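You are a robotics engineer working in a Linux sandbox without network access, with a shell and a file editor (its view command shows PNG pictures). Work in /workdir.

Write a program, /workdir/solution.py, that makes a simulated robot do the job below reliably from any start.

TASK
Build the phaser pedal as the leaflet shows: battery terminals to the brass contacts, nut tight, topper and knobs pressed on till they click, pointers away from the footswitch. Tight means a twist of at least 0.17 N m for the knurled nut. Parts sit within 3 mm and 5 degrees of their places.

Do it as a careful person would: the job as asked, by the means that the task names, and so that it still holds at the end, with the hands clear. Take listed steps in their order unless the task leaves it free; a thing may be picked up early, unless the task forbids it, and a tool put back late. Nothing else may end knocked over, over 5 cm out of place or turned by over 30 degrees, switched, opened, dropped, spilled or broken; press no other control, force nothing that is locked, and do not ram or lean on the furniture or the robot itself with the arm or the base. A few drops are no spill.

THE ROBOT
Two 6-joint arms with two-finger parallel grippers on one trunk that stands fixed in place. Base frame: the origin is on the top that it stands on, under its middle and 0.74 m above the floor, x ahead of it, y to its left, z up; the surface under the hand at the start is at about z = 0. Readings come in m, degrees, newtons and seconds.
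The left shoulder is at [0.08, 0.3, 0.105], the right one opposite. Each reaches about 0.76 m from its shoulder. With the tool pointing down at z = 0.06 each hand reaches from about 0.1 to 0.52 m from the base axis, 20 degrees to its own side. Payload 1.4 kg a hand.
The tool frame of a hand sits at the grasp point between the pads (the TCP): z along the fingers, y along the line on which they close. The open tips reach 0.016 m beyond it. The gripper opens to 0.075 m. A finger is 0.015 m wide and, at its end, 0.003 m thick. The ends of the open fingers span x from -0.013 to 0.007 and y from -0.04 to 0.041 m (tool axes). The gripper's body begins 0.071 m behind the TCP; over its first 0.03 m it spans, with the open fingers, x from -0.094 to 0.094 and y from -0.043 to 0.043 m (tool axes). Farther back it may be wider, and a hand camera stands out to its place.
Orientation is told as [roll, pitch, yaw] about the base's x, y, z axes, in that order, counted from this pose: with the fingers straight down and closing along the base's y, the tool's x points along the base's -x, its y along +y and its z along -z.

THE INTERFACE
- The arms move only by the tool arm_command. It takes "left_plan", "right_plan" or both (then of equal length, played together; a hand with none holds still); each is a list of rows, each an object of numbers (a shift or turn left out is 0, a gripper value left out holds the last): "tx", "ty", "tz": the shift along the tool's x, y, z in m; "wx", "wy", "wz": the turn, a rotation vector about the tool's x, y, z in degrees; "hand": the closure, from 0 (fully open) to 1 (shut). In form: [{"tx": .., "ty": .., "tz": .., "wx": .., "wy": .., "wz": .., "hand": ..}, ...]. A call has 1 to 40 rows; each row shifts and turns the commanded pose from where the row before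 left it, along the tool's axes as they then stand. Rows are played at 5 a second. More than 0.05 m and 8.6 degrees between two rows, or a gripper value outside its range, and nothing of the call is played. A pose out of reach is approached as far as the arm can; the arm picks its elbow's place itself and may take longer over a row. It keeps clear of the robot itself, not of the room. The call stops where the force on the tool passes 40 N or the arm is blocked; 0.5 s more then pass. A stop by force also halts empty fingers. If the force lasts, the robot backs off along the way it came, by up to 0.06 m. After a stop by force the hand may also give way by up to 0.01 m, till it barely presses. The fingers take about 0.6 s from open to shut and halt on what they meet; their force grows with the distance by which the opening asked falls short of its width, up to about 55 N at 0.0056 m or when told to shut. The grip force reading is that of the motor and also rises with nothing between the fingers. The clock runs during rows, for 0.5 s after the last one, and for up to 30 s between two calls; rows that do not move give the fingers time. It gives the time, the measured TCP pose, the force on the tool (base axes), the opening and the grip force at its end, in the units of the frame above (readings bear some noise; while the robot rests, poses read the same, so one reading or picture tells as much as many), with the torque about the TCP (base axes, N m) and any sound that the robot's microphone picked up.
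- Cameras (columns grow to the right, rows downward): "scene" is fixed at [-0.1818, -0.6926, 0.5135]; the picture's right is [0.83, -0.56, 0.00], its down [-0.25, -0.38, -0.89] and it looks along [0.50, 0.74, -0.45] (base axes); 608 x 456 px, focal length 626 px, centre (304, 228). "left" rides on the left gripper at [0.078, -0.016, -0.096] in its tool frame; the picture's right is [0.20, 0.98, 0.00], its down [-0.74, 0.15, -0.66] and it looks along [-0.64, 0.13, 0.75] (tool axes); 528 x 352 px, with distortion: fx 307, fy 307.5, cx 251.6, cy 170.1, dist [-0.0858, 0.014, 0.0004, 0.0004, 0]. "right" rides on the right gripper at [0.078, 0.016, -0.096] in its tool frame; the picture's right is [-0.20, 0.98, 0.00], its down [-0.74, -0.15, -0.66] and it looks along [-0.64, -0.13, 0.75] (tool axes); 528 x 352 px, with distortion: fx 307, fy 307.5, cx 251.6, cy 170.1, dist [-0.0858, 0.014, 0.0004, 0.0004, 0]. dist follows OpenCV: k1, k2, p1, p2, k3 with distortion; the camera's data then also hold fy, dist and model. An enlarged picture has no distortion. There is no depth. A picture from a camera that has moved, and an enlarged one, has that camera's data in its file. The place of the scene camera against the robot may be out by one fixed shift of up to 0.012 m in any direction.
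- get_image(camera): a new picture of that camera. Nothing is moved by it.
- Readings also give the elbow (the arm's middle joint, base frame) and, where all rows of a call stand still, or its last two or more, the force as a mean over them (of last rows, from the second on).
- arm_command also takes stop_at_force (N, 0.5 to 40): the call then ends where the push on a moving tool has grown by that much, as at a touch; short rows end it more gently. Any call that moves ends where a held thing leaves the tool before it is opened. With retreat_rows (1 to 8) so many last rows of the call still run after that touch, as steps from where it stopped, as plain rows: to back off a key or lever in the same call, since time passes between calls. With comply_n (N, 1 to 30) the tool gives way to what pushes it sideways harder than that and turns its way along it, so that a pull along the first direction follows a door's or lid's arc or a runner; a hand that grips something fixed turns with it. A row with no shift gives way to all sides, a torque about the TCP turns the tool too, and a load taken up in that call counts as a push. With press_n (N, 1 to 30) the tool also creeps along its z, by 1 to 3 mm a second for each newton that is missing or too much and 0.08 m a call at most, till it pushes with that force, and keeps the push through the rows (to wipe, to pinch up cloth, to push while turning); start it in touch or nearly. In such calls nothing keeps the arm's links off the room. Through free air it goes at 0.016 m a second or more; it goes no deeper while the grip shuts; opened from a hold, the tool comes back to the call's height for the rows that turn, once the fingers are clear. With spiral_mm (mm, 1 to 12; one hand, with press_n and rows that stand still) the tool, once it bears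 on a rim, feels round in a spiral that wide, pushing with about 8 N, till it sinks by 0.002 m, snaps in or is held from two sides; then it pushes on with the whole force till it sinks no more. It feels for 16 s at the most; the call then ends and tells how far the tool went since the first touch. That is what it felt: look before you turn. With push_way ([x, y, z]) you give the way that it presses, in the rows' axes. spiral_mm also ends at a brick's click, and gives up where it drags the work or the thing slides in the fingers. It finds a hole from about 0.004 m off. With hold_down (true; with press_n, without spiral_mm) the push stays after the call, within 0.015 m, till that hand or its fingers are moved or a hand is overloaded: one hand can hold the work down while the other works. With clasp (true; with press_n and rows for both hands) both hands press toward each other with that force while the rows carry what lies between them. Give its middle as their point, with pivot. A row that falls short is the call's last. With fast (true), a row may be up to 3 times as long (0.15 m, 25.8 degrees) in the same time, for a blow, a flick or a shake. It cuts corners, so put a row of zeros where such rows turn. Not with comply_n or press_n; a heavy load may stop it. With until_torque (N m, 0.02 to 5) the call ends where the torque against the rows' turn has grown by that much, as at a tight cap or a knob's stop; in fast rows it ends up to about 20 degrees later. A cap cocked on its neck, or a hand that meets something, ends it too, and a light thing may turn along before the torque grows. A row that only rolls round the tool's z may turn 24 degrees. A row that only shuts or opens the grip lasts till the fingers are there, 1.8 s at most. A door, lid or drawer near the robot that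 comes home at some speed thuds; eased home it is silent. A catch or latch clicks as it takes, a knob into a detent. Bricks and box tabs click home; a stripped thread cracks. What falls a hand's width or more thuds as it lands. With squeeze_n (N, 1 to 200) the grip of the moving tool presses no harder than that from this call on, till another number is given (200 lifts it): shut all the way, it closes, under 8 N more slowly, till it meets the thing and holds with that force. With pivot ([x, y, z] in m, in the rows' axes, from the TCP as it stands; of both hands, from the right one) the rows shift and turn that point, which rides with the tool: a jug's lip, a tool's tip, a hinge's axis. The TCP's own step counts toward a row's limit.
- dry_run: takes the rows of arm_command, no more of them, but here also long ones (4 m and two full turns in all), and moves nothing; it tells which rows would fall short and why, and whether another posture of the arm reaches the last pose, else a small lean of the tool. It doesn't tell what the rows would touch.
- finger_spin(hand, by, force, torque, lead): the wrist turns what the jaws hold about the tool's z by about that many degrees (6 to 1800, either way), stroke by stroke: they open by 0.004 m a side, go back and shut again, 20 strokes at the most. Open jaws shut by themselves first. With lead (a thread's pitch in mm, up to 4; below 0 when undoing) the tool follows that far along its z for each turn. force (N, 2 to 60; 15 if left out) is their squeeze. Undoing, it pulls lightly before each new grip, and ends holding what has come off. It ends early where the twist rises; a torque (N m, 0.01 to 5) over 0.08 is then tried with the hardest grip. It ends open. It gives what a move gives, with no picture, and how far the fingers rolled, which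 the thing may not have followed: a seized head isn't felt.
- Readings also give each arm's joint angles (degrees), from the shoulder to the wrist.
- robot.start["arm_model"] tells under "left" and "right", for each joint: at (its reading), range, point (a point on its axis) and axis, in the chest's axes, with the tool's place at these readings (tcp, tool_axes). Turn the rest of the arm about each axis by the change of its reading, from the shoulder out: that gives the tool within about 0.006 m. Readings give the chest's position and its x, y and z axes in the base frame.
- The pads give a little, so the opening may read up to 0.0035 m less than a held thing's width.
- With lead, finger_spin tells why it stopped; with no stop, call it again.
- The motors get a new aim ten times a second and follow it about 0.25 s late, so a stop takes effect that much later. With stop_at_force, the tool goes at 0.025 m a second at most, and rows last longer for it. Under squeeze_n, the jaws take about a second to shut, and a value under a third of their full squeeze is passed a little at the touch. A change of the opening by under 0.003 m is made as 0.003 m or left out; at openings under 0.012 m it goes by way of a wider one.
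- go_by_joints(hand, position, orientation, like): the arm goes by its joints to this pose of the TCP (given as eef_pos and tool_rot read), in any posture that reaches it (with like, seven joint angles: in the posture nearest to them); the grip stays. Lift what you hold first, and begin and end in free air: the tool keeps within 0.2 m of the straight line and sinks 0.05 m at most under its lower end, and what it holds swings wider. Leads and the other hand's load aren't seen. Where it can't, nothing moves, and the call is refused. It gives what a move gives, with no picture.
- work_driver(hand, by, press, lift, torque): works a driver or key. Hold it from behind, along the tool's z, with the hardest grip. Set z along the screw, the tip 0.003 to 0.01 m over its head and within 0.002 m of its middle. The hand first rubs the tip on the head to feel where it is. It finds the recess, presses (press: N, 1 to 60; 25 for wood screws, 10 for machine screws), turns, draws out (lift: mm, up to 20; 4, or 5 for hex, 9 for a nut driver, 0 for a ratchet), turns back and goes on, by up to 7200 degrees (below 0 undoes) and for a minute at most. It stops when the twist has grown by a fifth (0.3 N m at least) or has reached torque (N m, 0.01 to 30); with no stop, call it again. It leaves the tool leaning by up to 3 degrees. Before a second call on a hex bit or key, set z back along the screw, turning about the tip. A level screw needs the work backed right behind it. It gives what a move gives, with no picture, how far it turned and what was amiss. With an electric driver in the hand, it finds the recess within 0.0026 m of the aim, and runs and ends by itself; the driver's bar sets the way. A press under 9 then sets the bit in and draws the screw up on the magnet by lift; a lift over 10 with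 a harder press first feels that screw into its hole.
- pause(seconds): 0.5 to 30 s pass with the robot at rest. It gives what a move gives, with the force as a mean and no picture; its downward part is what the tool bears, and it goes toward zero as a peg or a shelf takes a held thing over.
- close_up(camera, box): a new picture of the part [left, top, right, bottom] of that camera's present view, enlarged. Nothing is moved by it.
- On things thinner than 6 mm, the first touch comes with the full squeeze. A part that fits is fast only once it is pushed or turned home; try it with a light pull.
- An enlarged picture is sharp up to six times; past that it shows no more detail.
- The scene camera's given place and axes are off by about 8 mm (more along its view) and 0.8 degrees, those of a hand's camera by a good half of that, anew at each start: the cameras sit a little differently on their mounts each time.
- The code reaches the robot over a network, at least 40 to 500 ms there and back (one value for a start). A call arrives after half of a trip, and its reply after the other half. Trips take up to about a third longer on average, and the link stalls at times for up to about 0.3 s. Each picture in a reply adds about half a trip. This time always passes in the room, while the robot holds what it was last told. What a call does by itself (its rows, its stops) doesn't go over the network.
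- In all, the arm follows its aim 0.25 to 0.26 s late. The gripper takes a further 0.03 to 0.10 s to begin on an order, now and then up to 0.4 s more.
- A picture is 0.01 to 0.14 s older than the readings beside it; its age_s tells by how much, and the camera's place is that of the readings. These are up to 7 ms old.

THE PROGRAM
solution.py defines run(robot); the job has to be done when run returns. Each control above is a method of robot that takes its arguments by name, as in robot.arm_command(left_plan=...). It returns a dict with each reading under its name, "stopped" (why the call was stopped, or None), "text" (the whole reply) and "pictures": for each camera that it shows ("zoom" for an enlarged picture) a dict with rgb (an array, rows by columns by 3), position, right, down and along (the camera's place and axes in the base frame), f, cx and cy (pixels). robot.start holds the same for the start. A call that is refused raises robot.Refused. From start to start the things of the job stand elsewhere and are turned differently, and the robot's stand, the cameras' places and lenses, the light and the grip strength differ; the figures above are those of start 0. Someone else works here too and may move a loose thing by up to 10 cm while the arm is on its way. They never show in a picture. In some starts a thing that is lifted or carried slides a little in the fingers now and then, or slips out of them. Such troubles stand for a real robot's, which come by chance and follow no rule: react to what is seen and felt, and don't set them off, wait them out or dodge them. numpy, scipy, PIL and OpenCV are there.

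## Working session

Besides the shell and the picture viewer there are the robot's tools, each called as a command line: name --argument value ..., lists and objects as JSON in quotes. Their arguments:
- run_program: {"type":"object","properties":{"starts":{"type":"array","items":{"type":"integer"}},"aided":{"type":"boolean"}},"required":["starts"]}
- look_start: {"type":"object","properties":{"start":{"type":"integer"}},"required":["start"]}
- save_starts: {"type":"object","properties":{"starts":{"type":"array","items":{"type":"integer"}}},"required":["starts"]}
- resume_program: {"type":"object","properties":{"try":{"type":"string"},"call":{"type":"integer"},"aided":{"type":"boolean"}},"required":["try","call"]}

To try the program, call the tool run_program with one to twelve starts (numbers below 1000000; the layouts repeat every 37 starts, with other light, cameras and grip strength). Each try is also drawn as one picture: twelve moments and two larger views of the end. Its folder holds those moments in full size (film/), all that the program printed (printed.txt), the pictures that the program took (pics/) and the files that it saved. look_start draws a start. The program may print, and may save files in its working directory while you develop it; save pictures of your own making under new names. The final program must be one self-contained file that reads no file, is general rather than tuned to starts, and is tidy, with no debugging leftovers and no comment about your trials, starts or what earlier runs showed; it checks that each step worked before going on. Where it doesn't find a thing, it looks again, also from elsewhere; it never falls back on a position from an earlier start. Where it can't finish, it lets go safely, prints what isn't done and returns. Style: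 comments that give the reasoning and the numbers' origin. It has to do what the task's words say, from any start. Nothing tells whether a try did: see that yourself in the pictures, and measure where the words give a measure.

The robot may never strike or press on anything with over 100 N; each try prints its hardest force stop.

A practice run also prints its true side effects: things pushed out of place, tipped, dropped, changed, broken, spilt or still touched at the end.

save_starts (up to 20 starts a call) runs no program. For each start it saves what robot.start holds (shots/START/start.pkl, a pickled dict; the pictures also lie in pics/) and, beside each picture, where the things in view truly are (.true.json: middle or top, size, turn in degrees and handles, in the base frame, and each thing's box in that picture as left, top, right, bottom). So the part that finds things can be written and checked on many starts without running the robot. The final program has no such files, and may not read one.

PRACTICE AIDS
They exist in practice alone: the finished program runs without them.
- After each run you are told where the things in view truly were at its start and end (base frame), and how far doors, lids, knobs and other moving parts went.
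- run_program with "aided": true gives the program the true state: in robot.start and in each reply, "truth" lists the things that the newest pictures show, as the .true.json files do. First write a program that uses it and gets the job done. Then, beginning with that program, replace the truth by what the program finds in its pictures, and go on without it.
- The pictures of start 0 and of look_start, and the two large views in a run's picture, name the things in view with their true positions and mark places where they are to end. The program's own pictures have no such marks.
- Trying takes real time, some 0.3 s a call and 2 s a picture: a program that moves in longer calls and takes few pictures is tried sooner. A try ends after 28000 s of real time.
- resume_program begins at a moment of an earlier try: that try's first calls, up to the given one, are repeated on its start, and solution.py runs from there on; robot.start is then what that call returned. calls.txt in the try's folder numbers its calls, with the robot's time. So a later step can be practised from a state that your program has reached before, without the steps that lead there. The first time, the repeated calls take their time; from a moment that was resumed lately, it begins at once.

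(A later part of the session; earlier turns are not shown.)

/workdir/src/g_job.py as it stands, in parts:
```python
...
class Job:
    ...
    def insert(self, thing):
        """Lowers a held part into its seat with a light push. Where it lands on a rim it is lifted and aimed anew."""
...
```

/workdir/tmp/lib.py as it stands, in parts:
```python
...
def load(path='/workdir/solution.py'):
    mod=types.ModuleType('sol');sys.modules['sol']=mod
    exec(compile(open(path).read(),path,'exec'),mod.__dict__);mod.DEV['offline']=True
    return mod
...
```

```bash
cd /workdir && sed -n 245,385p src/g_job.py; cat tmp/expd2.py; ls runs | tail -3; ls runs/043*
```

```text
        """Whether the open hand can come straight down to this pose without meeting another part."""
        hand = gripper_shape(opening)
        levels = np.vstack([np.linspace(solid[:4], solid[4:], 5) for solid in hand.solids])
        points = apply(tool, np.linspace(levels, np.roll(levels, 1, 1), 4, endpoint=False).reshape(-1, 3))
        # The leaflet's foot is some 180 mm beyond the pedal's middle, and it leans back by 35 degrees.
        reach = np.vstack([points, apply(tool, CAMERA_BOX)]) @ (1, 0, -0.7)
        others = self.eyes.others(thing)
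        return not (reach.max() > self.base.home[0, 3] + 160
                    or any(other.kind.shape.shades(other.pose(), points, margin, 1) for other in others)
                    or any(self.lands_on_others(thing, shape, tool, margin) for shape in (hand, BRACKET)))

    def has_failed(self, tool):
        """Whether a pick went wrong along the same line (to 12 mm and 25 degrees) and at a lean within 40 degrees."""
        steps = [pose((0, 0, -TIP)) @ inv(failed) @ tool @ pose((0, 0, TIP)) for failed in self.failed]
        return any(norm(step[:3, 3]) < 12 and abs(step[1, 1]) > 0.9 and tilt_of(step) < 40 for step in steps)

    def can_take(self, thing, grip, at):
        """Whether the hand reaches a part at this pose, with a margin to its neighbours like that to the part."""
        tool = at @ grip.tool
        return (not self.has_failed(tool) and grip.arm.reaches(tool, lifted(tool, 35))
                and self.room_for(thing, tool, grip.opening(), grip.spare / 4))

    def grip_for(self, thing):
        """The plainest grip that can take a part where it is and bring it to its seat; None where there is none."""
        kind, arm = thing.kind, thing.arm
        at, goal = thing.pose(), lifted(thing.goal(), kind.rest)
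        # Fingertips that reach below a part need the room that only the rails of its tray give.
        holds = [(hold, width) for hold, width in kind.holds if hold[2] > 0 or not thing.fallen]
        ways = product(range(len(holds)), kind.turns, (0,) if kind is NUT else range(-10, 31, 5), (14, 10, 7, 5))
        ways = sorted(ways, key=lambda way: 10 * way[0] + 0.1 * abs(way[1]) + abs(way[2]) + 150 / way[3])
        for rank, turn, lean, spare in ways:
            hold, width = holds[rank]
            # A leaning finger's corner comes lower than its middle, by up to 7.6 mm times the sine.
            tips = hold + 7.6 * abs(np.sin(np.radians(lean))) * UP + np.clip(lean, 0, 10) * np.array(kind.dodge)
            grip = Grip(arm, hand_pose(tips, turn, -lean) @ pose((0, 0, -TIP)), width, spare)
            take, leave = at @ grip.tool, goal @ grip.tool
            # Between the knobs the fingers need room to open. Where shifting a part has not helped, they may brush.
            opening, margin = (width + 8, spare / 7 - 0.5) if kind.snaps else (width, 0)
            # The reach above the seat is for the look before the part goes in, and for the arm's sag.
            if (tilt_of(at) < 30 and arm.reaches(leave, lifted(leave, kind.entry + 22))
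                    and self.can_take(thing, grip, at)
                    and self.room_for(thing, leave, opening, margin - min(len(thing.awkward), 3))
                    and self.gets_to(arm, lifted(take, 35), take, lifted(take, -3))):
                trace(f"  grip {thing.name} {turn} {lean} {spare} hold {rank}")   #DEV
                return grip
        return None

    def come_down(self, thing, grip):
        """Comes down round a part in stages and looks each time. Returns the step that is left to the grip's pose."""
        arm = grip.arm
        for _ in range(8):
            if self.eyes.look(arm, thing)[0] is False:
                thing.lose()
                raise Trouble(f"the {thing.name} is no longer where it was")
            tool = thing.pose() @ grip.tool
            miss, across = gap(tool, arm.pose())[:3], tool[:3, 1]
            trace(f"  pick {thing.name}: miss {miss} F {arm.push}")   #DEV
            # The tray may keep the fingertips from going as low as they would.
            if arm.push > arm.TOUCH or (norm(miss[:2]) < 1.5 and (abs(miss[2]) < 1 or (miss[2] > -6 and arm.push > 3))):
                break
            # The fingers pass the part's top only once they are in line, and along its sides even where it leans.
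            above = thing.corners()[:, 2].max() - apply(tool, (0, 0, TIP))[2] + 8
            if -miss[2] < above - 8 or (-miss[2] < above + 8 and abs(across @ miss) < max(grip.spare / 2 - 1.5, 1.2)):
                above = 0
            way = UP - across * across[2]
            arm.go(nudge(tool, np.r_[above * way / way[2], 0, 0, 0]), pace=15)
        return miss

    def fetch(self, thing, grip):
        """Goes over a part, makes sure that it and its neighbours are still there, and picks it up."""
        arm = grip.arm
        self.travel(arm, thing.pose() @ grip.tool, grip.opening())
        self.look_round(arm, self.loose(arm))
        if not (thing.found and self.can_take(thing, grip, thing.pose())):
            raise Trouble(f"the {thing.name} or its neighbour is no longer where it was")
        if norm(gap(self.aloft(arm, thing.pose() @ grip.tool), arm.pose())) > 15:
            self.travel(arm, thing.pose() @ grip.tool)
        self.failed.append(thing.pose() @ grip.tool)        # till it has worked
        miss = self.come_down(thing, grip)
        if miss[2] > -6:
            arm.stay(opening=0, squeeze_n=thing.kind.squeeze)
        trace(f"  gripped {thing.name}: opening {arm.opening:.1f}")   #DEV
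        if not -4.5 < arm.opening - grip.width < 3:
            arm.stay(opening=grip.opening())
            arm.go(self.aloft(arm, arm.pose()))
            thing.lose(fallen=True)
            raise Trouble(f"the fingers did not get hold of the {thing.name}")
        self.failed.pop()
        # The jaws shove it to their middle and turn it square to them.
        thing.hand_to(arm, [0.4, 0.4 + abs(arm.pose()[:3, 1] @ miss), 0.3, 1.0, 1.0, 1.5])
        arm.load, arm.load_width = thing, grip.width
        self.eyes.look(arm, thing)
        trace(f"  held {thing.name}: {gap(thing.local, inv(grip.tool))}")   #DEV

    # -- Shifting a part that cannot be fitted from where or how it lies ----------------------

    def clear_places(self, thing):
        """Places on a part's tray, between those at which parts were first seen; the most open first."""
        homes = [part.home[:2, 3] for part in self.parts if part.arm is thing.arm and part.home is not None]
        others = [other.pose() for other in self.eyes.others(thing)]
        # The rails on which the board stood remain in its tray.
        others += [self.board.home] * (self.board.home is not None) + thing.awkward
        places = [(a + b) / 2 for a, b in combinations_with_replacement(homes, 2)]
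        return sorted(places, key=lambda place: -min(norm(place - at[:2, 3]) for at in others))[:6]

    @staticmethod
    def landing(kind, tool, lean):
        """What is left to put right when a hand that holds a part so lets go at this lean: 100 for each quarter turn
        by which the part comes to lie off upright, and the degrees through which it has to topple."""
        length, _, height = np.ptp(apply(pose(yaw=-yaw_of(tool)), np.vstack(kind.shape.solids)), axis=0)
        tipping = np.degrees(np.arctan2(length, height))        # rolled any further, it falls on its side
        roll = tilt_of(hand_pose((0, 0, 0), 0, lean) @ inv(tool))
        quarters = int(roll + 10 > tipping) + int(roll + 10 > 180 - tipping)       # 10 degrees are for safety
        return 100 * quarters + abs(roll - 90 * quarters)

    def set_downs(self, thing, grip, lean):
        """Poses in which a hand that leans so can bring a part down on its tray, the best first."""
        points, middle = np.vstack(thing.kind.shape.solids), thing.kind.shape.corners().mean(0)
        upright, poses = self.landing(thing.kind, grip.tool, lean) < 100, []
        for (rank, place), turn in product(enumerate(self.clear_places(thing)), range(0, 360, 15)):
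            at = hand_pose((0, 0, 0), turn, lean) @ inv(grip.tool)
            at[:3, 3] += np.r_[place - apply(at, middle)[:2], TRAY - apply(at, points)[:, 2].min()]
            # Upright, it is to be turned as in its seat. Otherwise the pinch is to point at the shoulder,
            # for then the wrist can lean either way about it.
            if upright:
                off = wrap(turn - yaw_of(grip.tool) - yaw_of(thing.goal()), thing.kind.period or 15)
            else:
                off = wrap(turn - 90 - grip.arm.swing_to(place), 180)
            poses.append((abs(off) + 10 * rank, at))
        return [at for _, at in sorted(poses, key=lambda each: each[0])]

    def can_leave(self, thing, grip, at):
        """Whether hand and part can come down to this pose of the part, with no other part beneath."""
        tool = at @ grip.tool
        return (tilt_of(tool @ DOWN) < LEANS[-1] + 3 and not self.lands_on_others(thing, thing.kind.shape, at, 4.0)
                and self.can_take(thing, grip, at) and self.gets_to(grip.arm, tool))

    def pinch_grips(self, thing, tool, width):
        """The grips of either hand that can take a part with the fingertips at this pose in it, or a little past."""
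        at = thing.pose()
        floor = apply(at, np.vstack(thing.kind.shape.solids))[:, 2].min()
def main(robot):
    seed = int(abs(robot.start['left_eef_pos'][2]) * 1e6) + int(abs(robot.start['right_eef_pos'][2]) * 1e4)
    rng = np.random.default_rng(seed)
    drops = {'battery': 1, 'circuit board': 1, 'shell': 2}
    plain, story = Job.insert, []

    def insert(self, thing):
        arm = thing.arm
        if drops.get(thing.name, 0) <= 0:
            return plain(self, thing)
        drops[thing.name] -= 1
        top = self.aloft(arm, arm.pose())
        for _ in range(50):
            if thing.kind is SHELL and drops[thing.name]:
                off = np.r_[rng.normal(0, 15), -rng.uniform(10, 45)]
            elif rng.random() < 0.3:
                off = (thing.goal()[:2, 3] - thing.pose()[:2, 3]) * rng.uniform(0.2, 1.0)
            else:
                off = rng.normal(0, 15, 2)
            tool = nudge(top, np.r_[off, 0, rng.normal(0, 6, 3)])
            tool = lifted(tool, max(0, 80 - apply(tool @ thing.local, thing.kind.shape.corners())[:, 2].min()))
            then = nudge(tool, np.r_[rng.normal(0, 10, 2), 8, 0, 0, 0])
            if arm.reaches(tool, then) and arm.clears(top, tool, then):
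                break
        arm.go(top, tool)
        arm.load = None
        thing.lose(fallen=True)
        arm.go(then, opening=WIDEST, pace=15)
        arm.stay(3)
        raise Trouble(f'DROP {thing.name} {off.round()}')
    Job.insert = insert
    plain_shift = Job.shift

    def shift(self, thing):
        story.append(f'shift{tilt_of(thing.pose()):.0f}')
        plain_shift(self, thing)
    Job.shift = shift
    job = Job(robot)
    try:
        job.survey()
        for part in job.parts:
            same = []
            for _ in range(20):
                try:
                    for arm in job.arms:
                        if arm.load is not None and job.base.found:
                            job.give_up(arm)
                    if not part.done:
                        job.fit(part)
                except Trouble as trouble:
                    trace(f"  TROUBLE {trouble}")
                    text = str(trouble).replace('the ', '').replace('circuit ', '')
                    story.append(text[:34])
                    checkpoint(job, 'trouble')
                    same.append(text[:20])
                    if same.count(text[:20]) > 5:
                        return
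            if not part.done:
                return
        story.append('ALL DONE')
    except Missing as m:
        story.append(str(m))
        checkpoint(job, 'missing')
    finally:
        print('; '.join(story))
043_start66
043_start67
043_start68
runs/043_start57:
calls.txt
ck103.pkl
ck118.pkl
ck164.pkl
ck169.pkl
ck192.pkl
ck217.pkl
ck286.pkl
ck291.pkl
ck312.pkl
ck351.pkl
ck398.pkl
ck403.pkl
ck432.pkl
ck522.pkl
ck549.pkl
ck556.pkl
ck585.pkl
ck592.pkl
ck61.pkl
ck636.pkl
ck642.pkl
ck66.pkl
ck753.pkl
ck760.pkl
ck98.pkl
film
film.png
log.pkl
pics
printed.txt
solution.py
trace.txt

runs/043_start58:
calls.txt
ck104.pkl
ck123.pkl
ck168.pkl
ck173.pkl
ck188.pkl
ck245.pkl
ck250.pkl
ck291.pkl
ck319.pkl
ck368.pkl
ck373.pkl
ck408.pkl
ck503.pkl
ck538.pkl
ck546.pkl
ck60.pkl
ck607.pkl
ck614.pkl
ck649.pkl
ck65.pkl
ck656.pkl
ck688.pkl
ck695.pkl
ck99.pkl
film
film.png
log.pkl
pics
printed.txt
solution.py
trace.txt

runs/043_start59:
calls.txt
ck110.pkl
ck157.pkl
ck162.pkl
ck177.pkl
ck218.pkl
ck223.pkl
ck244.pkl
ck276.pkl
ck323.pkl
ck328.pkl
ck364.pkl
ck457.pkl
ck489.pkl
ck496.pkl
ck51.pkl
ck547.pkl
ck554.pkl
ck56.pkl
ck593.pkl
ck600.pkl
ck704.pkl
ck711.pkl
ck90.pkl
ck95.pkl
film
film.png
log.pkl
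pics
printed.txt
solution.py
trace.txt

runs/043_start60:
calls.txt
ck100.pkl
ck117.pkl
ck158.pkl
ck163.pkl
ck178.pkl
ck220.pkl
ck225.pkl
ck244.pkl
ck273.pkl
ck299.pkl
ck349.pkl
ck354.pkl
ck392.pkl
ck483.pkl
ck514.pkl
ck522.pkl
ck554.pkl
ck561.pkl
ck587.pkl
ck59.pkl
ck593.pkl
ck638.pkl
ck64.pkl
ck645.pkl
ck95.pkl
film
film.png
log.pkl
pics
printed.txt
solution.py
trace.txt

runs/043_start61:
calls.txt
ck109.pkl
ck134.pkl
ck147.pkl
ck151.pkl
ck155.pkl
ck159.pkl
ck163.pkl
ck167.pkl
ck171.pkl
ck57.pkl
ck62.pkl
ck87.pkl
ck92.pkl
film
film.png
log.pkl
pics
printed.txt
solution.py
trace.txt

runs/043_start62:
calls.txt
ck1031.pkl
ck110.pkl
ck115.pkl
ck132.pkl
ck172.pkl
ck177.pkl
ck196.pkl
ck293.pkl
ck298.pkl
ck315.pkl
ck343.pkl
ck403.pkl
ck422.pkl
ck479.pkl
ck606.pkl
ck636.pkl
ck711.pkl
ck72.pkl
ck741.pkl
ck77.pkl
ck814.pkl
ck900.pkl
ck930.pkl
film
film.png
log.pkl
pics
printed.txt
solution.py
trace.txt

runs/043_start63:
calls.txt
ck104.pkl
ck127.pkl
ck168.pkl
ck173.pkl
ck188.pkl
ck239.pkl
ck244.pkl
ck289.pkl
ck320.pkl
ck374.pkl
ck379.pkl
ck412.pkl
ck504.pkl
ck533.pkl
ck540.pkl
ck572.pkl
ck579.pkl
ck58.pkl
ck610.pkl
ck617.pkl
ck63.pkl
ck745.pkl
ck752.pkl
ck99.pkl
film
film.png
log.pkl
pics
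printed.txt
solution.py
trace.txt

runs/043_start64:
calls.txt
ck103.pkl
ck122.pkl
ck165.pkl
ck170.pkl
ck185.pkl
ck223.pkl
ck228.pkl
ck249.pkl
ck348.pkl
ck59.pkl
ck64.pkl
ck98.pkl
film
film.png
log.pkl
pics
printed.txt
solution.py
trace.txt

runs/043_start65:
calls.txt
ck113.pkl
ck158.pkl
ck163.pkl
ck178.pkl
ck218.pkl
ck223.pkl
ck259.pkl
ck353.pkl
ck421.pkl
ck423.pkl
ck493.pkl
ck495.pkl
ck55.pkl
ck565.pkl
ck60.pkl
ck676.pkl
ck91.pkl
ck96.pkl
film
film.png
log.pkl
pics
printed.txt
solution.py
trace.txt

runs/043_start66:
calls.txt
ck107.pkl
ck145.pkl
ck150.pkl
ck165.pkl
ck213.pkl
ck218.pkl
ck238.pkl
ck266.pkl
ck310.pkl
ck315.pkl
ck354.pkl
ck444.pkl
ck470.pkl
ck477.pkl
ck48.pkl
ck505.pkl
ck512.pkl
ck53.pkl
ck541.pkl
ck548.pkl
ck574.pkl
ck581.pkl
ck87.pkl
ck92.pkl
film
film.png
log.pkl
pics
printed.txt
solution.py
trace.txt

runs/043_start67:
calls.txt
ck102.pkl
ck1032.pkl
ck107.pkl
ck1106.pkl
ck1188.pkl
ck123.pkl
ck1244.pkl
ck1250.pkl
ck1330.pkl
ck1458.pkl
ck157.pkl
ck1622.pkl
ck206.pkl
ck211.pkl
ck228.pkl
ck348.pkl
ck353.pkl
ck388.pkl
ck422.pkl
ck470.pkl
ck475.pkl
ck521.pkl
ck59.pkl
ck609.pkl
ck638.pkl
ck64.pkl
ck645.pkl
ck760.pkl
ck916.pkl
ck959.pkl
film
film.png
log.pkl
pics
printed.txt
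solution.py
trace.txt

runs/043_start68:
calls.txt
ck111.pkl
ck159.pkl
ck164.pkl
ck179.pkl
ck225.pkl
ck230.pkl
ck266.pkl
ck296.pkl
ck339.pkl
ck344.pkl
ck381.pkl
ck467.pkl
ck493.pkl
ck500.pkl
ck548.pkl
ck555.pkl
ck56.pkl
ck585.pkl
ck592.pkl
ck61.pkl
ck621.pkl
ck628.pkl
ck91.pkl
ck96.pkl
film
film.png
log.pkl
pics
printed.txt
solution.py
trace.txt
```

```bash
cd /workdir && cat runs/043_start61/printed.txt | head; grep -n "TROUBLE" runs/043_start61/trace.txt | head -20; awk 'NR>=1' runs/043_start61/trace.txt | grep -n "" | sed -n '/TROUBLE DROP battery/,$p' | cut -c1-200 | head -120
```

```text
DROP battery [ -64. -212.]; shift163; battery or its neighbour is no lon; shift163; left hand was held up on its way; right hand was held up on its way; right hand was held up on its way; right hand was held up on its way; right hand was held up on its way; right hand was held up on its way; right hand was held up on its way
real 274.13292026519775 cpu 28.23491042
169:109 121.2   TROUBLE DROP battery [ -64. -212.]
200:134 147.6   TROUBLE the battery or its neighbour is no longer where it was
215:147 162.9   TROUBLE the left hand was held up on its way
221:151 164.2   TROUBLE the right hand was held up on its way
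227:155 165.4   TROUBLE the right hand was held up on its way
233:159 166.6   TROUBLE the right hand was held up on its way
239:163 167.9   TROUBLE the right hand was held up on its way
245:167 169.0   TROUBLE the right hand was held up on its way
251:171 170.2   TROUBLE the right hand was held up on its way
169:109 121.2   TROUBLE DROP battery [ -64. -212.]
170:109 121.2 CHECKPOINT trouble at call 109
171:110 121.2    dry every row is in reach
172:112 125.4    dry every row is in reach
173:114 127.8    dry every row is in reach
174:115 127.8    dry every row is in reach
175:116 127.8    dry every row is in reach
176:117 127.8    dry every row is in reach
177:119 131.2    fingers left 0.81 s14 [-3.15  1.48 -1.2  -0.01  0.14 -0.12]
178:119 131.2    see base l59 0.41/0.76 s7 len 1603 d[-0.07 -2.32  0.88  0.05 -0.19  0.07]
179:119 131.2      rival black knob 0.61 s27 -> 0.64 s15 len 127 d[ 7.6  -1.92 -1.39  0.08 -0.01 14.65]
180:119 131.2    see black knob l59 0.23/0.61 s27 len 128 d[ 5.    0.26  0.02 -0.19 -0.07  0.75]
181:119 131.2      rival red knob 0.39 s12 -> 0.63 s8 len 92 d[-6.75  4.83 -1.3   0.09 -0.    7.84]
182:119 131.2    see red knob l59 0.22/0.39 s12 len 127 d[ 4.33 -1.36 -4.66  0.14  0.07  0.59] FAILED
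183:120 131.2      rival red knob 0.23 s6 -> 0.68 s4 len 94 d[-6.65  6.6  -0.72  0.02  0.04 -0.91] SWITCH
184:120 131.2    see red knob l60 0.36/0.68 s4 len 94 d[-6.65  6.6  -0.72  0.02  0.04 -0.91]
185:121 131.2    found fallen battery l61 0.38/0.82 at [234.11  18.19  19.62] t163 y-127.1
186:122 131.2    dry every row is in reach
187:124 138.2    dry every row is in reach
188:126 141.3    dry every row is in reach
189:128 143.6    dry left hand would fall short: row 4 (row 4: the arm would meet the other arm; short by 0.015 m and 6.0 degrees; another posture of the arm reaches the last pose)
190:129 143.6    dry left hand would fall short: row 5 (row 5: the arm would meet the other arm; short by 0.014 m and 6.0 degrees; another posture of the arm reaches the last pose)
191:130 143.6    dry every row is in reach
192:131 143.6    dry every row is in reach
193:131 143.6   shift battery by right w45.8 leans 23 35 landing 115
194:132 143.6    dry every row is in reach
195:134 147.6    fingers right 0.79 s16 [ 0.69 -2.16  5.15 -0.4  -0.17 -0.68]
196:134 147.6    see base r62 0.27/0.71 s18 len 706 d[-1.6   3.86  2.7   0.41  0.52 -0.03]
197:134 147.6    see battery r62 0.56/0.84 s9 len 207 d[ 0.33 -0.01 -0.54  0.74 -0.44  0.12]
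198:134 147.6      rival circuit board 0.71 s3 -> 0.71 s2 len 721 d[ 0.27  0.71 -0.66 -0.07 -0.2  -0.32]
199:134 147.6    see circuit board r62 0.40/0.71 s3 len 722 d[ 0.22  0.42 -0.48 -0.08 -0.18 -0.11]
200:134 147.6   TROUBLE the battery or its neighbour is no longer where it was
201:134 147.6 CHECKPOINT trouble at call 134
202:135 147.6    dry every row is in reach
203:137 151.9    dry every row is in reach
204:139 154.2    dry every row is in reach
205:141 155.5    dry every row is in reach
206:142 155.5    dry every row is in reach
207:142 155.5   shift battery by left w45.8 leans 18 -35 landing 120
208:143 155.5    dry every row is in reach
209:145 161.3    fingers left 0.78 s12 [-3.21  1.44 -1.1   0.01  0.13 -0.16]
210:145 161.3    see base l63 0.46/0.79 s3 len 1443 d[ 0.4   0.88  1.3   0.14  0.07 -0.08]
211:145 161.3    see battery l63 0.59/0.86 s11 len 187 d[-0.34  0.21  0.31  0.34 -0.44  0.11]
212:146 161.3    see battery l64 0.59/0.83 s35 len 189 d[ 0.15  0.24  1.87 -0.36  0.53 -0.14]
213:146 161.3   pick battery: miss [ -0.96   1.28 -79.07] F -0.8
214:147 162.9       arm_command  F[0.9 1.3 0.2] M[ 0.02 -0.01 -0.02] w52.9 None | left hand out of reach, approached as far as the arm can: row 2 (row 2: the arm would meet the other arm; short by 0.0
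215:147 162.9   TROUBLE the left hand was held up on its way
216:147 162.9 CHECKPOINT trouble at call 147
217:148 162.9    dry right hand would fall short: row 1, 2, 3 (row 1: the arm would meet the other arm; short by 0.04 m and 14.0 degrees; another posture of the arm reaches the last pose)
218:149 162.9    dry right hand would fall short: row 1, 2, 3 (row 1: the arm would meet the other arm; short by 0.04 m and 14.0 degrees; another posture of the arm reaches the last pose)
219:150 162.9    dry right hand would fall short: row 1, 2, 3, 4 (row 1: the arm would meet the other arm; short by 0.064 m and 6.0 degrees; another posture of the arm reaches the last pose)
220:151 164.2       arm_command  F[-1.3  1.9 -0.5] M[-0.05 -0.07 -0.06] w75.0 None | right hand out of reach, approached as far as the arm can: row 1 (row 1: the arm would meet the other arm; short by
221:151 164.2   TROUBLE the right hand was held up on its way
222:151 164.2 CHECKPOINT trouble at call 151
223:152 164.2    dry right hand would fall short: row 1, 2, 3 (row 1: the arm would meet the other arm; short by 0.04 m and 14.0 degrees; another posture of the arm reaches the last pose)
224:153 164.2    dry right hand would fall short: row 1, 2, 3 (row 1: the arm would meet the other arm; short by 0.04 m and 14.0 degrees; another posture of the arm reaches the last pose)
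225:154 164.2    dry right hand would fall short: row 1, 2, 3, 4 (row 1: the arm would meet the other arm; short by 0.064 m and 8.0 degrees; another posture of the arm reaches the last pose)
226:155 165.4       arm_command  F[-0.5  1.8 -1.5] M[-0.03 -0.06 -0.06] w75.0 None | right hand out of reach, approached as far as the arm can: row 1 (row 1: the arm would meet the other arm; short by
227:155 165.4   TROUBLE the right hand was held up on its way
228:155 165.4 CHECKPOINT trouble at call 155
229:156 165.4    dry right hand would fall short: row 1, 2, 3 (row 1: the arm would meet the other arm; short by 0.04 m and 14.0 degrees; another posture of the arm reaches the last pose)
230:157 165.4    dry right hand would fall short: row 1, 2, 3 (row 1: the arm would meet the other arm; short by 0.04 m and 14.0 degrees; another posture of the arm reaches the last pose)
231:158 165.4    dry right hand would fall short: row 1, 2, 3, 4 (row 1: the arm would meet the other arm; short by 0.064 m and 8.0 degrees; another posture of the arm reaches the last pose)
232:159 166.6       arm_command  F[-1.5  1.2 -0.9] M[-0.05 -0.04 -0.06] w75.0 None | right hand out of reach, approached as far as the arm can: row 1 (row 1: the arm would meet the other arm; short by
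233:159 166.6   TROUBLE the right hand was held up on its way
234:159 166.6 CHECKPOINT trouble at call 159
235:160 166.6    dry right hand would fall short: row 1, 2, 3 (row 1: the arm would meet the other arm; short by 0.041 m and 14.0 degrees; another posture of the arm reaches the last pose)
236:161 166.6    dry right hand would fall short: row 1, 2, 3 (row 1: the arm would meet the other arm; short by 0.041 m and 14.0 degrees; another posture of the arm reaches the last pose)
237:162 166.6    dry right hand would fall short: row 1, 2, 3, 4 (row 1: the arm would meet the other arm; short by 0.064 m and 8.0 degrees; another posture of the arm reaches the last pose)
238:163 167.9       arm_command  F[-1.2  1.6 -1.5] M[-0.06 -0.06 -0.08] w75.0 None | right hand out of reach, approached as far as the arm can: row 1 (row 1: the arm would meet the other arm; short by
239:163 167.9   TROUBLE the right hand was held up on its way
240:163 167.9 CHECKPOINT trouble at call 163
241:164 167.9    dry right hand would fall short: row 1, 2, 3 (row 1: the arm would meet the other arm; short by 0.04 m and 14.0 degrees; another posture of the arm reaches the last pose)
242:165 167.9    dry right hand would fall short: row 1, 2, 3 (row 1: the arm would meet the other arm; short by 0.04 m and 14.0 degrees; another posture of the arm reaches the last pose)
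243:166 167.9    dry right hand would fall short: row 1, 2, 3, 4 (row 1: the arm would meet the other arm; short by 0.064 m and 8.0 degrees; another posture of the arm reaches the last pose)
244:167 169.0       arm_command  F[-1.   1.1 -1. ] M[-0.04 -0.03 -0.06] w75.0 None | right hand out of reach, approached as far as the arm can: row 1 (row 1: the arm would meet the other arm; short by
245:167 169.0   TROUBLE the right hand was held up on its way
246:167 169.0 CHECKPOINT trouble at call 167
247:168 169.0    dry right hand would fall short: row 1, 2, 3 (row 1: the arm would meet the other arm; short by 0.041 m and 14.0 degrees; another posture of the arm reaches the last pose)
248:169 169.0    dry right hand would fall short: row 1, 2, 3 (row 1: the arm would meet the other arm; short by 0.041 m and 14.0 degrees; another posture of the arm reaches the last pose)
249:170 169.0    dry right hand would fall short: row 1, 2, 3, 4 (row 1: the arm would meet the other arm; short by 0.064 m and 8.0 degrees; another posture of the arm reaches the last pose)
250:171 170.2       arm_command  F[-2.   0.9 -1.3] M[-0.03 -0.07 -0.1 ] w75.0 None | right hand out of reach, approached as far as the arm can: row 1 (row 1: the arm would meet the other arm; short by
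251:171 170.2   TROUBLE the right hand was held up on its way
252:171 170.2 CHECKPOINT trouble at call 171
```

```bash
cd /workdir && sed -n 108,155p runs/043_start61/calls.txt | cut -c1-260; cat src/z_dev.py
```

```text
108 120.0 s arm_command
109 121.2 s arm_command
110 121.3 s dry_run
111 125.4 s arm_command
112 125.5 s dry_run
113 127.8 s arm_command
114 127.9 s dry_run
115 128.0 s dry_run
116 128.1 s dry_run
117 128.2 s dry_run
118 131.2 s arm_command
119 131.4 s close_up
120 131.7 s close_up
121 132.0 s close_up
122 135.9 s dry_run
123 138.2 s arm_command
124 138.3 s dry_run
125 141.3 s arm_command
126 141.4 s dry_run
127 143.6 s arm_command
128 143.9 s dry_run
129 144.1 s dry_run
130 144.2 s dry_run
131 144.4 s dry_run
132 144.6 s dry_run
133 147.6 s arm_command
134 147.7 s close_up
135 148.4 s dry_run
136 151.9 s arm_command
137 152.0 s dry_run
138 154.2 s arm_command
139 154.3 s dry_run
140 155.5 s arm_command
141 155.8 s dry_run
142 155.9 s dry_run
143 156.1 s dry_run
144 161.3 s arm_command
145 161.4 s close_up
146 161.7 s close_up
147 162.9 s arm_command
148 163.1 s dry_run
149 163.2 s dry_run
150 163.3 s dry_run
151 164.2 s arm_command
152 164.3 s dry_run
153 164.4 s dry_run
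154 164.5 s dry_run
155 165.4 s arm_command
# development harness
import pickle, os, time, io, traceback
np.set_printoptions(precision=2, suppress=True, linewidth=220)
DEV = dict(calls=0, pics=0, t=0.0, log=[], level=1, ov={}, truth={})
NM = {'pedal base': 'base', 'pedal jack': 'jack', 'block battery': 'battery', 'phaser circuit board': 'board', 'pedal shell': 'shell', 'knurled nut': 'nut', 'footswitch topper': 'topper', 'pointer knob': 'knob'}


def trace(msg, picture=None, sighting=None, level=1):
    if level <= DEV['level']:
        line = f"{DEV['calls']:3d} {DEV['t']:5.1f} {msg}"
        if not DEV.get('offline'):
            with open('trace.txt', 'a') as f:
                print(line, file=f)
        if DEV.get('offline') or not msg.startswith((' ', 'CHECK')):
            print(line, flush=True)
    if picture is not None and not DEV.get('offline'):
        DEV['log'].append(('fit', picture.number, msg, sighting.camera, sighting.at, sighting.outline(3.0).pixels.astype(np.float32), [k for k, v in globals().items() if isinstance(v, Kind) and v.shape is sighting.shape][:1], [(None if not isinstance(s, Shape) else ([k for k, v in globals().items() if isinstance(v, Kind) and v.shape is s] or [float(np.ptp(np.vstack(s.solids[:1] + s.solids[4:5])[:, 1]) - 12.84)])[0], a, g) for s, a, g in sighting.screens]))


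class Recorder:
    def __init__(self, robot):
        self.robot, self.start, self.Refused = robot, robot.start, robot.Refused

    def __getattr__(self, name):
        def call(**k):
            try:
                r = getattr(self.robot, name)(**k)
            except self.robot.Refused as e:
                trace(f'REFUSED {name} {e}')
                raise
            DEV['calls'] += 1
            DEV['t'] = r.get('time_s', DEV['t'])
            lite = {a: b for a, b in r.items() if a != 'pictures'}
            if name == 'close_up':
                DEV['pics'] += 1
                r['pictures']['zoom']['number'] = DEV['pics']
                lite['zoom'] = {a: b for a, b in r['pictures']['zoom'].items() if a != 'rgb'}
            elif name != 'dry_run':
                extra = [l for l in r['text'].split('\n') if l.strip() and not l.startswith(('time_s', 'left_', 'right_', 'chest')) and 'joints allow' not in l]
                opts = ' '.join(f'{a}={b}' for a, b in k.items() if not a.endswith('_plan') and a != 'push_way')
                side = k.get('hand') or ('left' if 'left_plan' in k else 'right')
                if opts or r['stopped'] or extra or DEV['level'] > 1:
                    trace(f"      {name} {opts} F{np.array(r[side + '_force'])} M{np.array(r[side + '_moment'])} w{1000 * r[side + '_gripper_width']:.1f} {r['stopped']} | {' '.join(extra)[:400]}")
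            for t in r.get('truth') or []:
                if t['name'] in NM:
                    DEV['truth'].setdefault(DEV['calls'], []).append(t)
            DEV['log'].append(('call', name, k, lite))
            return r
        return call


class Pk(pickle.Pickler):
    def persistent_id(self, o):
        if isinstance(o, Recorder):
            return 'ROBOT'
        if isinstance(o, (type, Kind)):
            for k, v in globals().items():
                if v is o:
                    return k


def checkpoint(job, name):
    trace(f'CHECKPOINT {name} at call {DEV["calls"]}')
    if not DEV.get('offline'):
        with open(f'ck{DEV["calls"]}.pkl', 'wb') as f:
            Pk(f).dump((job, name, DEV['calls']))


def restore(robot, path):
    class Up(pickle.Unpickler):
        def persistent_load(self, k):
            return robot if k == 'ROBOT' else globals()[k]
    job, name, DEV['calls'] = Up(open(path, 'rb')).load()
    return job


def show_truth(*names):
    if DEV['truth']:
        k = max(DEV['truth'])
        trace('TRUTH ' + ' | '.join(f"{NM[t['name']]} {np.array(t['centre']) * 1000} z{t['foot_top_z'][0] * 1000:.0f} y{t['yaw']:.0f} t{t['tilt']}" + ''.join(f' {a}={b}' for a, b in t.items() if a not in ('name', 'centre', 'size', 'yaw', 'tilt', 'foot_top_z', 'box')) for t in DEV['truth'][k] if not names or NM[t['name']] in names))


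final_run = run


def run(robot):
    t0 = time.time()
    robot = Recorder(robot)
    try:
        main(robot)
    except Exception:
        print(traceback.format_exc())
    finally:
        print('real', time.time() - t0, 'cpu', time.process_time())
        if not DEV.get('offline'):
            pickle.dump((robot.start, DEV['log']), open('log.pkl', 'wb'))


def truth(*names):
    t = DEV['truth'].get(max(DEV['truth'])) if DEV['truth'] else []
    return ' '.join(f"{NM[x['name']]} {np.array(x['centre']) * 1000} z{x['foot_top_z'][0] * 1000:.0f}-{x['foot_top_z'][1] * 1000:.0f} y{x['yaw']:.0f} t{x['tilt']}" for x in t if NM[x['name']] in names)


def extra(r):
    return ' '.join(l[:100] for l in r['text'].split('\n') if l.strip() and not l.startswith(('time_s', 'left_', 'right_', 'chest')) and 'joints allow' not in l)
```

```bash
cd /workdir && python3 - <<'E'
import pickle,sys
sys.path.insert(0,'tmp')
import numpy as np
np.set_printoptions(precision=3,suppress=True,linewidth=200)
class U(pickle.Unpickler):
    def find_class(self,m,n):
        try: return super().find_class(m,n)
        except Exception: return type(n,(),{})
start,log=U(open('runs/043_start61/log.pkl','rb')).load()
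k=0
for e in log:
    if e[0]=='call':
        k+=1
        if 121<=k<=152 and e[1]=='arm_command':
            r=e[3]
            print(k,[a for a in e[2] if a.endswith('plan')],np.array(r['left_eef_pos']),r['left_tool_rot'],np.array(r['right_eef_pos']),r['right_tool_rot'],r['left_elbow'],r['right_elbow'])
E
```

```text
123 ['right_plan'] [ 0.21 -0.    0.12] [0.3, -8.8, -64.2] [ 0.067 -0.187  0.167] [17.2, -24.7, 24.8] [0.1001, 0.2199, 0.36] [0.0492, -0.491, 0.2628]
125 ['left_plan'] [0.179 0.21  0.152] [-0.4, -4.1, -2.0] [ 0.066 -0.187  0.168] [17.4, -24.5, 24.5] [-0.006, 0.339, 0.351] [0.0501, -0.491, 0.2631]
127 ['right_plan'] [0.179 0.21  0.152] [-0.4, -4.1, -2.0] [ 0.165 -0.221  0.152] [3.4, -3.7, -3.8] [-0.006, 0.339, 0.351] [-0.03, -0.3443, 0.3401]
133 ['right_plan'] [0.179 0.21  0.152] [-0.3, -4.1, -2.0] [ 0.224 -0.007  0.1  ] [1.6, -18.9, 51.3] [-0.006, 0.339, 0.351] [0.0838, -0.258, 0.368]
136 ['right_plan'] [0.179 0.21  0.152] [-0.3, -4.0, -2.0] [ 0.066 -0.186  0.166] [17.4, -24.3, 25.6] [-0.006, 0.339, 0.351] [0.0452, -0.491, 0.2629]
138 ['right_plan'] [0.179 0.21  0.152] [-0.3, -4.0, -2.0] [ 0.164 -0.221  0.152] [4.1, -3.4, -3.9] [-0.006, 0.339, 0.351] [-0.0309, -0.3441, 0.3397]
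140 ['left_plan'] [0.178 0.212 0.152] [-0.2, -3.8, -2.0] [ 0.164 -0.221  0.152] [4.1, -3.4, -3.5] [-0.007, 0.34, 0.35] [-0.0309, -0.3441, 0.3397]
144 ['left_plan'] [0.224 0.008 0.103] [0.6, 18.0, -128.7] [ 0.164 -0.221  0.152] [4.1, -3.4, -3.5] [0.0979, 0.1659, 0.34] [-0.0309, -0.3431, 0.3401]
147 ['left_plan'] [0.224 0.007 0.089] [0.8, 17.9, -128.8] [ 0.164 -0.221  0.152] [4.1, -3.4, -3.5] [0.0991, 0.1651, 0.34] [-0.0309, -0.3431, 0.3401]
151 ['right_plan'] [0.224 0.008 0.089] [0.7, 18.0, -128.8] [ 0.164 -0.221  0.152] [4.1, -3.4, -3.5] [0.0991, 0.1651, 0.34] [-0.0309, -0.3431, 0.3401]
```

```bash
cd /workdir && grep -n "leant" runs/043_start6[0-8]/trace.txt runs/043_start5*/trace.txt | cut -c1-260 | head -20; grep -l "leant" runs/0[34]*/trace.txt | head -30; python3 - <<'E'
import pickle,sys
import numpy as np
np.set_printoptions(precision=3,suppress=True,linewidth=200)
class U(pickle.Unpickler):
    def find_class(self,m,n):
        try: return super().find_class(m,n)
        except Exception: return type(n,(),{})
start,log=U(open('runs/043_start65/log.pkl','rb')).load()
k=0
for e in log:
    if e[0]=='call':
        k+=1
        if e[1]=='arm_command' and 'leant' in e[3]['text']:
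            r=e[3]
            print(k,[a for a in e[2] if a.endswith('plan')],np.array(r['left_eef_pos']),r['left_tool_rot'],np.array(r['right_eef_pos']),r['right_tool_rot'],r['left_elbow'],r['right_elbow'])
E
```

```text
runs/043_start65/trace.txt:602:421 615.3       arm_command  F[-1.2  6.4 -1.5] M[ 0.1   0.04 -0.01] w74.9 None | the left forearm leant on something, up to 6 N
runs/043_start65/trace.txt:606:423 619.4       arm_command  F[1.3 0.  0.5] M[ 0.01  0.02 -0.05] w74.9 None | the left forearm leant on something, up to 4 N
runs/043_start65/trace.txt:696:493 744.0       arm_command  F[-0.4  7.7 -2.4] M[0.07 0.05 0.02] w74.9 None | the left forearm leant on something, up to 7 N
runs/043_start65/trace.txt:700:495 748.1       arm_command  F[ 0.7 -1.8  2.2] M[-0.01 -0.02 -0.07] w74.9 None | the left forearm leant on something, up to 5 N
runs/043_start65/trace.txt:791:565 872.2       arm_command  F[-0.5  4.2 -1.7] M[ 0.03 -0.02  0.02] w74.9 None | the left forearm leant on something, up to 5 N
runs/035_start76/trace.txt
runs/036_start120/trace.txt
runs/043_start65/trace.txt
421 ['left_plan'] [ 0.211 -0.047  0.13 ] [-3.5, -5.6, -64.5] [ 0.166 -0.22   0.152] [3.2, -4.5, -5.1] [0.1229, 0.1651, 0.3352] [-0.0311, -0.3449, 0.339]
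423 ['left_plan'] [0.166 0.207 0.148] [-6.1, -4.9, 0.4] [ 0.166 -0.22   0.152] [3.1, -4.4, -5.1] [-0.029, 0.3491, 0.3388] [-0.0311, -0.3449, 0.339]
493 ['left_plan'] [ 0.211 -0.048  0.131] [-3.7, -6.1, -64.1] [ 0.167 -0.219  0.153] [3.3, -5.1, -5.4] [0.1231, 0.166, 0.3361] [-0.031, -0.346, 0.3391]
495 ['left_plan'] [0.167 0.208 0.15 ] [-6.0, -4.8, 0.2] [ 0.167 -0.219  0.153] [3.3, -5.1, -5.3] [-0.0281, 0.348, 0.3402] [-0.031, -0.346, 0.3391]
565 ['left_plan'] [ 0.213 -0.048  0.126] [-3.6, -6.1, -63.7] [ 0.169 -0.219  0.153] [3.2, -4.8, -5.0] [0.124, 0.1659, 0.3359] [-0.029, -0.3441, 0.341]
```

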